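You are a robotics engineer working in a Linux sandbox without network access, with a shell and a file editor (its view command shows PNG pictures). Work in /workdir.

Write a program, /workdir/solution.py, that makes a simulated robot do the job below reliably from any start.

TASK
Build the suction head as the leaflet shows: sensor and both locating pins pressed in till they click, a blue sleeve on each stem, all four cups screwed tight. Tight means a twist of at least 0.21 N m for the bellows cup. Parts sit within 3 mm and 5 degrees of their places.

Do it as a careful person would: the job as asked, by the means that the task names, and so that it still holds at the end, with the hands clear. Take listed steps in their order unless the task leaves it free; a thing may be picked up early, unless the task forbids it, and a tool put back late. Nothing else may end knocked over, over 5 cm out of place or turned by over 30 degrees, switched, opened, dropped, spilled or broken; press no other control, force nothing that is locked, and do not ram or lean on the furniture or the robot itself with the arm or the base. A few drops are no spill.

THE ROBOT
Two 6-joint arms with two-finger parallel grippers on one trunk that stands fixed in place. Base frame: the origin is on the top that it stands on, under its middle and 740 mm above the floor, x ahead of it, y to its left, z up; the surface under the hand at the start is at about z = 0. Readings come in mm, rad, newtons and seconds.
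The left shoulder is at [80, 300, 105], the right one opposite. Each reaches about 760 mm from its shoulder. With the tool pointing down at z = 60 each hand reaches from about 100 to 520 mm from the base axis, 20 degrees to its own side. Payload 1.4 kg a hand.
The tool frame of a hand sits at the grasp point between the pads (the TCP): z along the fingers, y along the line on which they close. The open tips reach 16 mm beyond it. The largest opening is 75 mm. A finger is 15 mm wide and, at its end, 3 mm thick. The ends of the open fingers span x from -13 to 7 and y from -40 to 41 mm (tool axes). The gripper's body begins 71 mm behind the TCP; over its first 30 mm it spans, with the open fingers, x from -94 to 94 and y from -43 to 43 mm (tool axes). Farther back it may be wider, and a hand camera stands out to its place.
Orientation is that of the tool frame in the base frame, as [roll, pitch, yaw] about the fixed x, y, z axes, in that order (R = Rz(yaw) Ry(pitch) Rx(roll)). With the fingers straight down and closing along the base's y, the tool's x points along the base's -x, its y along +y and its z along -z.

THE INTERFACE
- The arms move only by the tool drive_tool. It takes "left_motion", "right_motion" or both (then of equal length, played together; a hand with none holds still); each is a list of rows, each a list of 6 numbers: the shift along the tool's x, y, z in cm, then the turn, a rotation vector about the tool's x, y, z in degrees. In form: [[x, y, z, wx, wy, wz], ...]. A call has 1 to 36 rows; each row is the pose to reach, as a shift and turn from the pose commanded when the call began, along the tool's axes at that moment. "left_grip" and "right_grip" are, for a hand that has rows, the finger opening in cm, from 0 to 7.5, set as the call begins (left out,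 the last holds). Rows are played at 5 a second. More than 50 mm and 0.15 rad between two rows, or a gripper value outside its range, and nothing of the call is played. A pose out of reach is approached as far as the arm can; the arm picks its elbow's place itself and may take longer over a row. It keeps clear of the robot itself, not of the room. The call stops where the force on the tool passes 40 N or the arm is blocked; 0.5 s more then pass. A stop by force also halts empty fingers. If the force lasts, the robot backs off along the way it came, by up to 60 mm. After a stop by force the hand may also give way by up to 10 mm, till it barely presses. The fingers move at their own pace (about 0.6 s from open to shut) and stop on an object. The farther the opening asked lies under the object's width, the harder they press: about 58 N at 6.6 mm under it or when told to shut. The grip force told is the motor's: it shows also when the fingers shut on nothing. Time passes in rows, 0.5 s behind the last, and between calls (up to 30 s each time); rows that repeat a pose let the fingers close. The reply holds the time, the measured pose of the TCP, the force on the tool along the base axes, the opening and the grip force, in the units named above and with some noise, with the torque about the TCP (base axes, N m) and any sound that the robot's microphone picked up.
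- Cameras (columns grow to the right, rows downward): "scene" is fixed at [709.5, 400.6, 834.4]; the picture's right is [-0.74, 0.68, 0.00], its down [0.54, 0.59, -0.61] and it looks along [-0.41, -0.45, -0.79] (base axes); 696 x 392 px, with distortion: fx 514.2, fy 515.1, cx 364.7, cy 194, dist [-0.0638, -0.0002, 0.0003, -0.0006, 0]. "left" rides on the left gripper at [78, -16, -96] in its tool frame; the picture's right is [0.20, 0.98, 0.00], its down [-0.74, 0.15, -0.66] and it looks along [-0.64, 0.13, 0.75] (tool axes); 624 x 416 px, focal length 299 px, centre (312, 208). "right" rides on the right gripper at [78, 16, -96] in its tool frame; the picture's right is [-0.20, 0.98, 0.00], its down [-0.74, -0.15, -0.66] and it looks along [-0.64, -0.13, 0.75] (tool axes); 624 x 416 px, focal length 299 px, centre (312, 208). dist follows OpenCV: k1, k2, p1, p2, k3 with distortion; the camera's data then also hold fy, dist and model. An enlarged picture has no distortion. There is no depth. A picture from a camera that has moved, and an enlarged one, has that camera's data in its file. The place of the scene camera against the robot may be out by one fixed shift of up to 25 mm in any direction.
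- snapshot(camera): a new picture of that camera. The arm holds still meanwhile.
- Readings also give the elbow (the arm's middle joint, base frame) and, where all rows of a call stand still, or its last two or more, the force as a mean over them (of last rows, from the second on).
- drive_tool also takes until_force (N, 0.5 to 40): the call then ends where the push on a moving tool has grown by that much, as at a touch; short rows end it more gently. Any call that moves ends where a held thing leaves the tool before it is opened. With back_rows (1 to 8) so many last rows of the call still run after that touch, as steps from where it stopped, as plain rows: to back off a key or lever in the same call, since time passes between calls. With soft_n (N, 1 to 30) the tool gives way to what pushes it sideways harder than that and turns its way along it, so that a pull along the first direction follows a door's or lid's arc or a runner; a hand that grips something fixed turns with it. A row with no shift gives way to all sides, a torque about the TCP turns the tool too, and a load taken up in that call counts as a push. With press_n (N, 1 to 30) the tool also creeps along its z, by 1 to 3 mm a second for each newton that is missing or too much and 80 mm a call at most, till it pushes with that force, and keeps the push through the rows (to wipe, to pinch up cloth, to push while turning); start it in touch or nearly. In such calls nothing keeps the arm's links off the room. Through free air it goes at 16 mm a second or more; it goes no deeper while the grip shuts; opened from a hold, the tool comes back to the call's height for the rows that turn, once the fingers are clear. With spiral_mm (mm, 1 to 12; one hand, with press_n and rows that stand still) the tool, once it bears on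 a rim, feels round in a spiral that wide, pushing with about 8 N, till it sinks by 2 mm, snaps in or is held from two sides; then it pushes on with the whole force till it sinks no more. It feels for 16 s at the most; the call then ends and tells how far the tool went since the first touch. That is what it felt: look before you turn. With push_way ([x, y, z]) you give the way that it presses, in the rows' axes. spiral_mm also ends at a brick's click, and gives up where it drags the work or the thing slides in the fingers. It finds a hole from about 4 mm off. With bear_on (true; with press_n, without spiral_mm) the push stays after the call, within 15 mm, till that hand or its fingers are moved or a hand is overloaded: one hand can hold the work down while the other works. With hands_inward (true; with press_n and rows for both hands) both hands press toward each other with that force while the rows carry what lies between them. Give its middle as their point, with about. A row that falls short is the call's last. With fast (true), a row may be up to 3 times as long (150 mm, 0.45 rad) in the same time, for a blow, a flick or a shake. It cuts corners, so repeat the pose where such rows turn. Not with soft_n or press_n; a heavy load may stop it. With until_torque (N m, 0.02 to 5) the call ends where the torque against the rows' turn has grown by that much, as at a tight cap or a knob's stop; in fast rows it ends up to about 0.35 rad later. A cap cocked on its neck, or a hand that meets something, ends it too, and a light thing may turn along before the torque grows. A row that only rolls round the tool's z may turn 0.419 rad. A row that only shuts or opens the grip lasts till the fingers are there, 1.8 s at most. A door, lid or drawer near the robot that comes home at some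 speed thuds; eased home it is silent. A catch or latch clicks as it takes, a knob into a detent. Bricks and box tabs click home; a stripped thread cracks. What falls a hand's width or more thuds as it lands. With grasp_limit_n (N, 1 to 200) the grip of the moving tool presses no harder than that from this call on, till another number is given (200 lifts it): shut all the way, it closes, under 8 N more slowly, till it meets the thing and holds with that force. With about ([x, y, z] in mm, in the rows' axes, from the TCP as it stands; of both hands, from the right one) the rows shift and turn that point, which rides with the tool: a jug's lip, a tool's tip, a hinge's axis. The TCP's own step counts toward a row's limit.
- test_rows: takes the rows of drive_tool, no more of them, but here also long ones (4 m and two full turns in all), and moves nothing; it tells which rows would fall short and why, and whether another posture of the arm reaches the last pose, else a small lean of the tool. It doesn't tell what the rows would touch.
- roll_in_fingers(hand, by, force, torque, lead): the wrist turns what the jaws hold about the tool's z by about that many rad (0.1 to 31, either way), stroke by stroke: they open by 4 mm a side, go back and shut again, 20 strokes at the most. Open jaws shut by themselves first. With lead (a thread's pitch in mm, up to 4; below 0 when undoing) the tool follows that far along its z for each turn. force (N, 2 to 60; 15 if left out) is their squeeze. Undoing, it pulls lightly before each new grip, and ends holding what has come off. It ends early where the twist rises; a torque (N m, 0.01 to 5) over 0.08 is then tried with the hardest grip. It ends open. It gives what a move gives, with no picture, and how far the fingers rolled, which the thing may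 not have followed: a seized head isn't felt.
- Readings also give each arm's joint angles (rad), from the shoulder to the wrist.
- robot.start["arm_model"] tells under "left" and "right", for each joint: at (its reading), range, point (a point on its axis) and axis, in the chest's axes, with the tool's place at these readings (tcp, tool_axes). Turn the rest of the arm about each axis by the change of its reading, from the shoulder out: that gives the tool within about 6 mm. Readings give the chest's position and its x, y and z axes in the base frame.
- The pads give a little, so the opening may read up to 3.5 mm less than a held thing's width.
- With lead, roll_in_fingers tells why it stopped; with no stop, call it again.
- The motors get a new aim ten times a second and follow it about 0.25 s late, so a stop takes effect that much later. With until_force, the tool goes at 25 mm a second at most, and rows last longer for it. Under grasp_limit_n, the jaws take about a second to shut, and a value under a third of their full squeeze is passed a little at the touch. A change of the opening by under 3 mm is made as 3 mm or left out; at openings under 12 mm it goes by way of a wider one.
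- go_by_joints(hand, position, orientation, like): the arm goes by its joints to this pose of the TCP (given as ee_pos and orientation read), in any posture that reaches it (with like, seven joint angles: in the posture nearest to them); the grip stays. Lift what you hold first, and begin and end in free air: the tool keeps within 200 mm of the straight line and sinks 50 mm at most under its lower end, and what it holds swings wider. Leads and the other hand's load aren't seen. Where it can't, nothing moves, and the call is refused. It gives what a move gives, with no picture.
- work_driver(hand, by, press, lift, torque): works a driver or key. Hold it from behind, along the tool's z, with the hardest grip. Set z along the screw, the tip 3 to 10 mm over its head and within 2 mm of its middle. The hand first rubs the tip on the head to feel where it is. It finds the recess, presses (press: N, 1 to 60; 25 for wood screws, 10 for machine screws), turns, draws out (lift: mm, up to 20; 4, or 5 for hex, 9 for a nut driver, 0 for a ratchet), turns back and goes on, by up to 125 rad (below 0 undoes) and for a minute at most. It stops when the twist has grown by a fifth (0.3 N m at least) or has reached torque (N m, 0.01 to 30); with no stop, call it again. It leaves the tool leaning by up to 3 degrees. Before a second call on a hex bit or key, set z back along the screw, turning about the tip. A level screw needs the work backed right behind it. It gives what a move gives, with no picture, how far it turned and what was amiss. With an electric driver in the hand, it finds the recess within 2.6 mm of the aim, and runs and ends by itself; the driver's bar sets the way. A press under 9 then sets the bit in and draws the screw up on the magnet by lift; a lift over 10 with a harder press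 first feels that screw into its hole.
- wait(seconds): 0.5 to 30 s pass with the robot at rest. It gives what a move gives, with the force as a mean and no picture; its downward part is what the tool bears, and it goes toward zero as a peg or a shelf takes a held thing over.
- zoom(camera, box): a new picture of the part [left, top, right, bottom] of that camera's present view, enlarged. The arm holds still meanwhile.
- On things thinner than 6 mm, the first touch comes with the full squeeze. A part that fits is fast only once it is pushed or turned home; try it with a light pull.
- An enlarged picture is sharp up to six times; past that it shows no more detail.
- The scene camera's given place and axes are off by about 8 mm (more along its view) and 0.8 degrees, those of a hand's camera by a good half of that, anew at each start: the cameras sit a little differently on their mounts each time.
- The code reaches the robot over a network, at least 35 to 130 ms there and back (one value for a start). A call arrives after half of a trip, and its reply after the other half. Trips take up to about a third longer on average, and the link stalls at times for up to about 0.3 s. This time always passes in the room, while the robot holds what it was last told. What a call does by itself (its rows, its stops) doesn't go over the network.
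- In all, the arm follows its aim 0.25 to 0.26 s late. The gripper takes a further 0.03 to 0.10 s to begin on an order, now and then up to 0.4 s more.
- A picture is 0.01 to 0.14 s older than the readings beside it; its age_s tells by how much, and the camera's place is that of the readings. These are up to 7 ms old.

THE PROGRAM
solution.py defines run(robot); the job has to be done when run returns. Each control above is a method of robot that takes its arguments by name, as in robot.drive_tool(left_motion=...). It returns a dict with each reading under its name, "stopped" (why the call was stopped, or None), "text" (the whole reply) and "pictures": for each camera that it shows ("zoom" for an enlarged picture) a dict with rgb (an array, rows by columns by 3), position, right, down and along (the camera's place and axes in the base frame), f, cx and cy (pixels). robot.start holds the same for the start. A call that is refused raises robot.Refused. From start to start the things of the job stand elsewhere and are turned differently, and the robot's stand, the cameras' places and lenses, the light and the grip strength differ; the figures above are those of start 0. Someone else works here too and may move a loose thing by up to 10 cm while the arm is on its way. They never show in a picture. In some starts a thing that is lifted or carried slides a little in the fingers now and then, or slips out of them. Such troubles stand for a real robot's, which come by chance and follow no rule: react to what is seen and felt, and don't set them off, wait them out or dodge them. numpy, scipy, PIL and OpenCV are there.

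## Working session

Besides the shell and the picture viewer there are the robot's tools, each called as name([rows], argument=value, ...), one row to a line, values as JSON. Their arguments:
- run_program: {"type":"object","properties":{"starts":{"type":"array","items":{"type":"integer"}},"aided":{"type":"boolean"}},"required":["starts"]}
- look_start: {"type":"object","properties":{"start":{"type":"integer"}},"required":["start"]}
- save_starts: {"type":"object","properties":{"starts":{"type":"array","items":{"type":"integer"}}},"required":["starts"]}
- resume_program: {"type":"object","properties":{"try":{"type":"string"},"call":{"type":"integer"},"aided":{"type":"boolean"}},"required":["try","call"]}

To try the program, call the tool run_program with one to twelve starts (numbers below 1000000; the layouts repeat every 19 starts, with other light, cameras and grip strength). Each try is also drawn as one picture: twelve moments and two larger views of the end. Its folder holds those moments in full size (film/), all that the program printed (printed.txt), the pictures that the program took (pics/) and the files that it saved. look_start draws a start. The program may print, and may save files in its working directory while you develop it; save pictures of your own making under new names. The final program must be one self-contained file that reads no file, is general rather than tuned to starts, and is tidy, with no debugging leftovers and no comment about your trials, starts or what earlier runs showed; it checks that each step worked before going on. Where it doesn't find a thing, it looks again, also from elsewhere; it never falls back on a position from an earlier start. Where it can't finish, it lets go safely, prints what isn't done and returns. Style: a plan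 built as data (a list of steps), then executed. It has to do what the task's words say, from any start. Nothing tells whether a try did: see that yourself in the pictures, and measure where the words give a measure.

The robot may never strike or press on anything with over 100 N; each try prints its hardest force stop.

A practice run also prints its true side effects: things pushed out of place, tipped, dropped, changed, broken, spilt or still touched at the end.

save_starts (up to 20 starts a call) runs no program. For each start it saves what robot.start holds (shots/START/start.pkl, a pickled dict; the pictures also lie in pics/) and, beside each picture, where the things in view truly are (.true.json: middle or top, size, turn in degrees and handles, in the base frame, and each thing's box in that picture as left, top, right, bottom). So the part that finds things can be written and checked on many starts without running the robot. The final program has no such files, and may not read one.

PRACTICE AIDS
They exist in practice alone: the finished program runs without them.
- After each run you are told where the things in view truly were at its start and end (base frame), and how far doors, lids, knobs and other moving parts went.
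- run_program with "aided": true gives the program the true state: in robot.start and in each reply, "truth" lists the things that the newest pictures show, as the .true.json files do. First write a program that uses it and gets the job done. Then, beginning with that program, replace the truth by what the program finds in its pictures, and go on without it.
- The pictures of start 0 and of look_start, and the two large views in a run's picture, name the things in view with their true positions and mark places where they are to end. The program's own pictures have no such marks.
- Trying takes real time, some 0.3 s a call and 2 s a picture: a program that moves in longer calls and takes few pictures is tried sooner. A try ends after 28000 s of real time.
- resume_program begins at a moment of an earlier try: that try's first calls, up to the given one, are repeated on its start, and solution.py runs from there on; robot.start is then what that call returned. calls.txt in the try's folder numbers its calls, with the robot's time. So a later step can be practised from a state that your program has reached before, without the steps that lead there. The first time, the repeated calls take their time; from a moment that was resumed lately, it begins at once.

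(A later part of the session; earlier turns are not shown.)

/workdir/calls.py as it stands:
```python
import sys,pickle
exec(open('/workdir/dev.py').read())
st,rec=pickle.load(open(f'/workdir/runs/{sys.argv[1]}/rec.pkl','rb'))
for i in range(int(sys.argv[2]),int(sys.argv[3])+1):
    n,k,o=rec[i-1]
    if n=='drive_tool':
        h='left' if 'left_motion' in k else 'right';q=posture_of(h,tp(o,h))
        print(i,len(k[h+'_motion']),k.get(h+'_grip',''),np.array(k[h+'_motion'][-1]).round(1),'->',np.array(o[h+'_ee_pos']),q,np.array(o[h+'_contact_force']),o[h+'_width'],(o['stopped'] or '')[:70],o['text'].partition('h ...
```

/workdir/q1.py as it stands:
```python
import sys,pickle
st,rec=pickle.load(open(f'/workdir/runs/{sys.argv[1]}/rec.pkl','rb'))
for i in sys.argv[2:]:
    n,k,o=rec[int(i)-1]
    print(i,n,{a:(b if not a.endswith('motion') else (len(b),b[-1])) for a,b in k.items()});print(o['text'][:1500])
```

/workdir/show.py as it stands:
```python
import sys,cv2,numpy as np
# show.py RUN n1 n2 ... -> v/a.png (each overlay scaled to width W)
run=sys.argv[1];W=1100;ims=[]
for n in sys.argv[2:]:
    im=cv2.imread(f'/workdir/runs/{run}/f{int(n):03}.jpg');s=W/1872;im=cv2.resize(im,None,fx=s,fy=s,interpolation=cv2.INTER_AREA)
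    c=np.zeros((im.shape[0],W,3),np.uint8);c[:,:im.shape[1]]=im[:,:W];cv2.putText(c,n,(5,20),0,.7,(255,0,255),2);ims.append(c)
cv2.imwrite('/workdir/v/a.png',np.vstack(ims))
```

```bash
cd /workdir && sed -n '/sleeve right/,$p' runs/018_start5/log.txt | awk '/sleeve right/{n++} n==4' | grep -v '  plate' | cut -c1-170 | head -70; echo; grep -B9 -A6 -m1 'SETBACK' runs/018_start10/log.txt | cut -c1-170
```

```text
[285] sleeve right [ 442. -268.    0.] lean 0 heading -43 cost 19.93
[288]   part sleeve [ 442.09 -268.27    0.  ] [-1.51 -4.52  0.26] 0.53 64 #100
[291]   poised [-0.82  0.09 -1.88]
[292]   down [0.86 0.7  0.24] [0.3 1.1 0.3]
[293]   closed 18.70 [-0.2  0.3  1.8]
[298]   grip [-0.07 -0.09  0.01] [-0.02  0.05] 0.25 34 | [-3.71  0.42  0.57] [ -0.07 -14.05] 0.50 #101
[298] SETBACK sleeve (68, 36) the sleeve is not made out in the fingers
[302]   grip [-0.37  0.15 -0.35] [ 0.01 -0.11] 0.26 36 | [-3.34  0.35  0.3 ] [ -0.09 -14.84] 0.59 #102
[302] ! slid [-3.34  0.35  0.3 ] [ -0.09 -14.84] 0.26 0.59 #103
[302]   foot [-0.92 -2.21 25.39] [-12.8    8.39]
[306]   grip [ 0.14  0.09 -0.2 ] [-0.01 -0.15] 0.55 72 | [ 3.67 -0.4  -4.16] [  0.17 -11.09] 0.73 #105
[306] ! slid [ 3.67 -0.4  -4.16] [  0.17 -11.09] 0.55 0.73 #106
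[306]   foot [ 3.97 -0.4   2.75] [-9.63  4.44]
[310]   grip [ 0.13 -0.01 -0.32] [ 0.12 -0.38] 0.79 119 | [ 0.14 -0.01 -0.36] [ 0.17 -0.42] 0.79 #108
[310]   foot [ 0.78 -1.34  0.95] [-0.54  0.53]
[314]   grip [ 0.14 -0.01 -0.38] [ 0.11 -0.36] 0.81 122 | [ 0.14 -0.01 -0.42] [ 0.17 -0.4 ] 0.81 #110
[314]   foot [ 0.69 -2.03  2.29] [-0.06  0.35]
[318]   grip [ 0.14 -0.01 -0.35] [ 0.11 -0.4 ] 0.80 120 | [ 0.14 -0.   -0.37] [ 0.17 -0.46] 0.79 #112
[318]   foot [0.02 0.48 4.15] [-0.01 -0.13]
[319]   lowered 5.00 1.00 [-1.65  0.27 -6.91] [0.2 0.3] [-0.5 -0.4  0. ] 
[320]   lowered 27 0.00 [-1.32  1.77 -9.29] [ 0.61 -1.24] [ 1.7 -4.9  9.6] 
[321]   lowered 30 1 [-1.06  1.88 -9.64] [ 1.14 -2.78] [ 1.3 -4.9  9.3] 
[322]   lowered 30 3 [ -0.86   1.68 -10.14] [ 1.64 -4.  ] [ 0.5 -5.5 12. ] 
[323]   lowered 30 6 [ -0.54   0.96 -10.65] [ 1.96 -5.67] [ 0.8 -4.9 15.4] 
[324]   lowered -8.00 0.00 [-0.2  -0.18  8.95] [ 1.14 -5.39] [-0.8  0.3 -0.6] 
[325] SETBACK sleeve (68, 36) the sleeve does not go down its stem
[329]   grip [ 0.14 -0.01 -0.34] [ 0.05 -0.45] 0.81 121 | [ 0.14 -0.01 -0.31] [ 0.06 -0.51] 0.82 #114
[329]   foot [ 2.15  2.59 26.29] [-0.25  0.19]
[333]   grip [ 0.13 -0.01 -0.27] [ 0.06 -0.46] 0.81 121 | [ 0.13 -0.   -0.31] [ 0.11 -0.51] 0.82 #116
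[333]   foot [-1.47 -0.63  1.32] [0.1  0.62]
[337]   grip [ 0.14 -0.02 -0.38] [ 0.09 -0.44] 0.83 125 | [ 0.15 -0.02 -0.41] [ 0.13 -0.5 ] 0.85 #118
[337]   foot [ 1.14 -0.    4.19] [-0.37 -0.13]
[341]   grip [ 0.14 -0.02 -0.36] [ 0.09 -0.46] 0.85 127 | [ 0.14 -0.02 -0.37] [ 0.13 -0.49] 0.84 #120
[341]   foot [ 0.14 -1.48  2.54] [-0.15  0.3 ]
[345]   grip [ 0.13 -0.02 -0.31] [ 0.08 -0.45] 0.81 121 | [ 0.14 -0.01 -0.33] [ 0.13 -0.5 ] 0.82 #122
[345]   foot [-0.55  0.28  2.79] [ 0.32 -0.11]
[346]   lowered 5.00 1.00 [-0.8   0.31 -6.59] [ 0.19 -0.27] [ 0.1 -0.5 -0.1] 
[347]   lowered 27 0.00 [-0.28  0.94 -9.23] [ 0.9 -2.3] [-0.2 -3.4  9.2] 
[348]   lowered 30 1 [-0.07  0.65 -9.64] [ 1.94 -4.26] [-1.4 -5.  10.7] 
[349]   lowered 30 3 [ -0.13   0.57 -10.29] [ 2.85 -5.98] [-1.1 -4.4 12.1] 
[350]   lowered 30 6 [  0.01   0.52 -10.51] [ 3.85 -7.65] [-0.5 -5.8 15.1] 
[351]   lowered -8.00 0.00 [ 2.23 -0.69  8.03] [ 2.68 -7.62] [-0.5 -0.1  0. ] 
[352] SETBACK sleeve (68, 36) the sleeve does not go down its stem
[356]   grip [ 0.13  0.   -0.23] [ 0.06 -0.51] 0.82 123 | [ 0.14  0.01 -0.22] [ 0.06 -0.57] 0.81 #124
[356]   foot [ 2.83  1.86 27.27] [-0.18  0.43]
[360]   grip [ 0.12 -0.01 -0.28] [ 0.05 -0.51] 0.83 124 | [ 0.13 -0.01 -0.26] [ 0.07 -0.57] 0.81 #126
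[360]   foot [-1.12 -1.21  0.69] [0.   0.38]
[364]   grip [ 0.14 -0.01 -0.34] [ 0.12 -0.5 ] 0.81 121 | [ 0.14 -0.01 -0.34] [ 0.17 -0.57] 0.81 #128
[364]   foot [ 1.57 -1.15  3.39] [-0.21 -0.  ]
[368]   grip [ 0.13 -0.01 -0.28] [ 0.08 -0.51] 0.84 126 | [ 0.13 -0.   -0.26] [ 0.12 -0.58] 0.84 #130
[368]   foot [-0.96 -0.03  2.69] [0.15 0.22]
[372]   grip [ 0.14 -0.01 -0.34] [ 0.1 -0.5] 0.82 123 | [ 0.14 -0.01 -0.31] [ 0.13 -0.56] 0.82 #132
[372]   foot [-1.   -0.12  3.13] [0.06 0.04]
[376]   grip [ 0.13 -0.02 -0.33] [ 0.07 -0.48] 0.81 121 | [ 0.13 -0.01 -0.3 ] [ 0.11 -0.54] 0.82 #134
[376]   foot [ 0.2  -1.84  1.14] [0.23 0.27]
[379]   lowered 5.00 1.00 [-0.38 -0.59 -2.34] [ 0.47 -0.26] [ 1.6 -0.9  0. ] 
[379] missed
[380]   lowered -8.00 0.00 [ 1.01 -0.41 11.15] [ 0.14 -0.47] [ 0.7 -0.5 -1.7] 
[384]   grip [ 0.14 -0.02 -0.33] [ 0.06 -0.49] 0.81 122 | [ 0.14 -0.02 -0.31] [ 0.07 -0.57] 0.82 #136
[384]   foot [ 4.31  3.65 30.07] [-0.81 -0.08]
[388]   grip [ 0.13 -0.   -0.27] [ 0.09 -0.5 ] 0.81 122 | [ 0.13  0.01 -0.22] [ 0.15 -0.55] 0.81 #138
[388]   foot [-2.22 -0.9   0.79] [0.36 0.48]
[392]   grip [ 0.13 -0.02 -0.32] [ 0.07 -0.51] 0.81 122 | [ 0.14 -0.02 -0.34] [ 0.08 -0.6 ] 0.81 #140
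[392]   foot [ 1.38 -0.02  2.84] [-0.46 -0.01]
[396]   grip [ 0.13 -0.02 -0.36] [ 0.08 -0.46] 0.80 120 | [ 0.13 -0.02 -0.35] [ 0.13 -0.52] 0.81 #142
[396]   foot [4.59 0.09 5.08] [-0.56 -0.38]
[400]   grip [ 0.13 -0.02 -0.28] [ 0.04 -0.5 ] 0.78 117 | [ 0.13 -0.01 -0.25] [ 0.08 -0.56] 0.79 #144
[400]   foot [4.89 3.6  7.79] [-1.06 -0.67]
[404]   grip [ 0.13 -0.01 -0.31] [ 0.07 -0.51] 0.82 123 | [ 0.13 -0.01 -0.3 ] [ 0.11 -0.58] 0.82 #146
[404]   foot [-1.68 -0.58  2.84] [ 0.29 -0.05]

[261]   foot [ 0.11 -1.54  1.24] [0.14 0.23]
[264]   lowered 5.00 1.00 [-0.26  0.74 -6.82] [-0.01 -0.31] [-0.5 -1.   0.8] 
[265]   lowered 27 0.00 [ -0.13   0.74 -28.23] [-0.03 -0.15] [-1.6 -1.3  0.7] 
[266]   lowered 30 1 [  0.43   1.02 -30.02] [-0.18 -0.32] [ 0.3 -0.4  4.4] 
[270] sleeve right [ 251. -132.    0.] lean 0 heading 161 cost 3.98
[273]   part sleeve [ 251.14 -131.67    0.  ] [-0.3  -0.24 -0.86] 0.92 175 #90
[276]   poised [-0.17 -0.97 -0.73]
[277]   down [0.32 0.64 1.23] [-0.2  0.4  0.9]
[278]   closed 0.00 [-0.7 -0.2  1. ]
[279] SETBACK sleeve (68, 36) the fingers did not close on the sleeve
[281] sleeve right [ 251. -132.   -1.] lean -14 heading 161 cost 9.16
[285]   part sleeve [ 250.84 -131.91   -0.86] [-6.29  1.99 -0.01] 0.11 25 #91
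[285] SETBACK sleeve (68, 36) the sleeve is not where it was
[291] sleeve right [242. -78.   0.] lean 0 heading 99 cost 2.12
[294]   part sleeve [242.14 -77.67   0.  ] [-1.08 -0.11 -0.18] 0.90 200 #92
[299]   part sleeve [241.06 -77.78  -0.18] [-0.35  0.52 -0.22] 0.92 205 #93
```

```bash
cd /workdir && python show.py 018_start5 44 103 106
```

```text
(no output)
```

View /workdir/v/a.png

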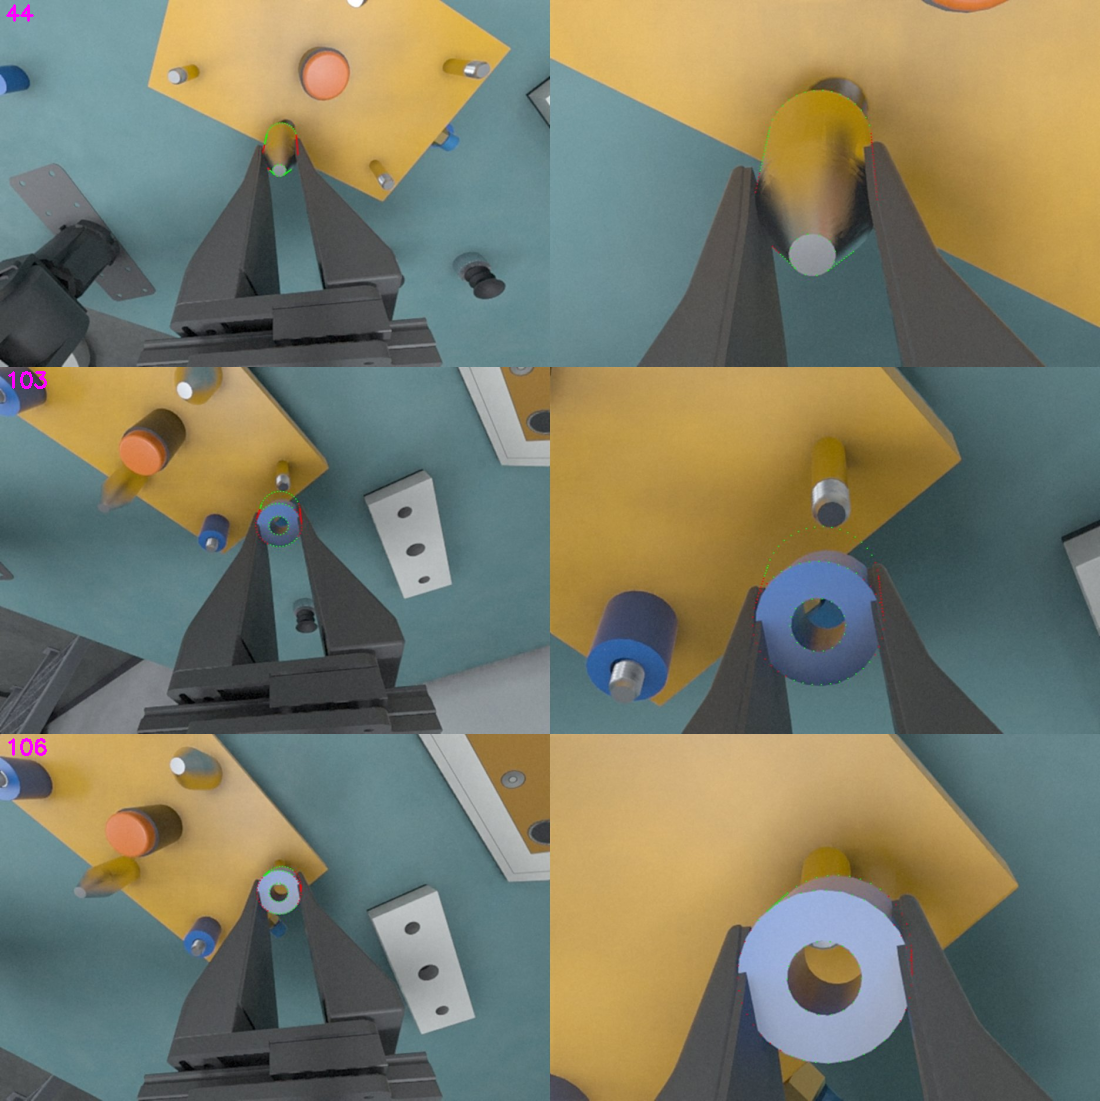

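```bash
cd /workdir && python show.py 018_start14 10 11; python calls.py 018_start5 385 404; python q1.py 018_start5 393 394 397 398 | grep -i 'reach\|short'
```

```text
385 11  [-1.1 -0.7  2.5  0.7  0.8 -0.3] -> [ 426.8 -217.4  112.6] [-0.06  0.48  1.4   1.37  0.41 -1.35] [-0.1 -0.9  0.4] 18.3  
386 3  [-0.2  0.4  0.2 -0.5  0.7  0.8] -> [ 429.3 -217.4  107.6] [-0.07  0.5   1.41  1.36  0.42 -1.36] [-0.5 -0.4  0. ] 18.3  
389 6  [ 0.1  0.1 -0.5 -0.4 -0.4 -1.3] -> [ 431.9 -218.8  114.2] [-0.07  0.5   1.38  1.38  0.42 -1.34] [-2.1  0.4  0. ] 18.3  
390 4  [-0.1 -0.1 -0.3 -1.   0.1  0.7] -> [ 432.  -219.2  110. ] [-0.07  0.5   1.4   1.35  0.42 -1.35] [ 2.4 -0.3  0.6] 18.3  
393 6  [-0.1 -0.1  0.4  1.4  0.2 -0.2] -> [ 430.3 -219.7  111.7] [-0.07  0.49  1.4   1.36  0.42 -1.34] [-0.5 -0.1  1. ] 18.3  
394 2  [ 0.2  0.5 -0.2 -0.8 -0.   0.1] -> [ 433.8 -219.7  111.9] [-0.07  0.5   1.38  1.36  0.42 -1.35] [-1.9  0.6 -0.4] 18.3  
397 5  [ 0.1 -0.8  0.4  1.4 -0.   0.3] -> [ 427.2 -218.6  108.3] [-0.07  0.5   1.41  1.37  0.42 -1.35] [ 0.7 -1.  -0.5] 18.3  
398 3  [ 0.3  0.8 -0.5 -1.7  0.  -0.6] -> [ 436.4 -217.   114.6] [-0.07  0.5   1.38  1.35  0.42 -1.36] [ 1.8 -0.8  0.6] 18.3  
401 5  [-0.2 -1.   0.5  2.   0.2  0.2] -> [ 426.4 -217.2  111.8] [-0.07  0.49  1.4   1.38  0.42 -1.34] [-0.3  0.1 -0.5] 18.3  
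402 4  [-0.   0.5  0.2 -0.9  0.1  0.6] -> [ 429.5 -216.9  109.4] [-0.07  0.49  1.41  1.35  0.43 -1.35] [ 0.  -0.4  0.2] 18.3  
```

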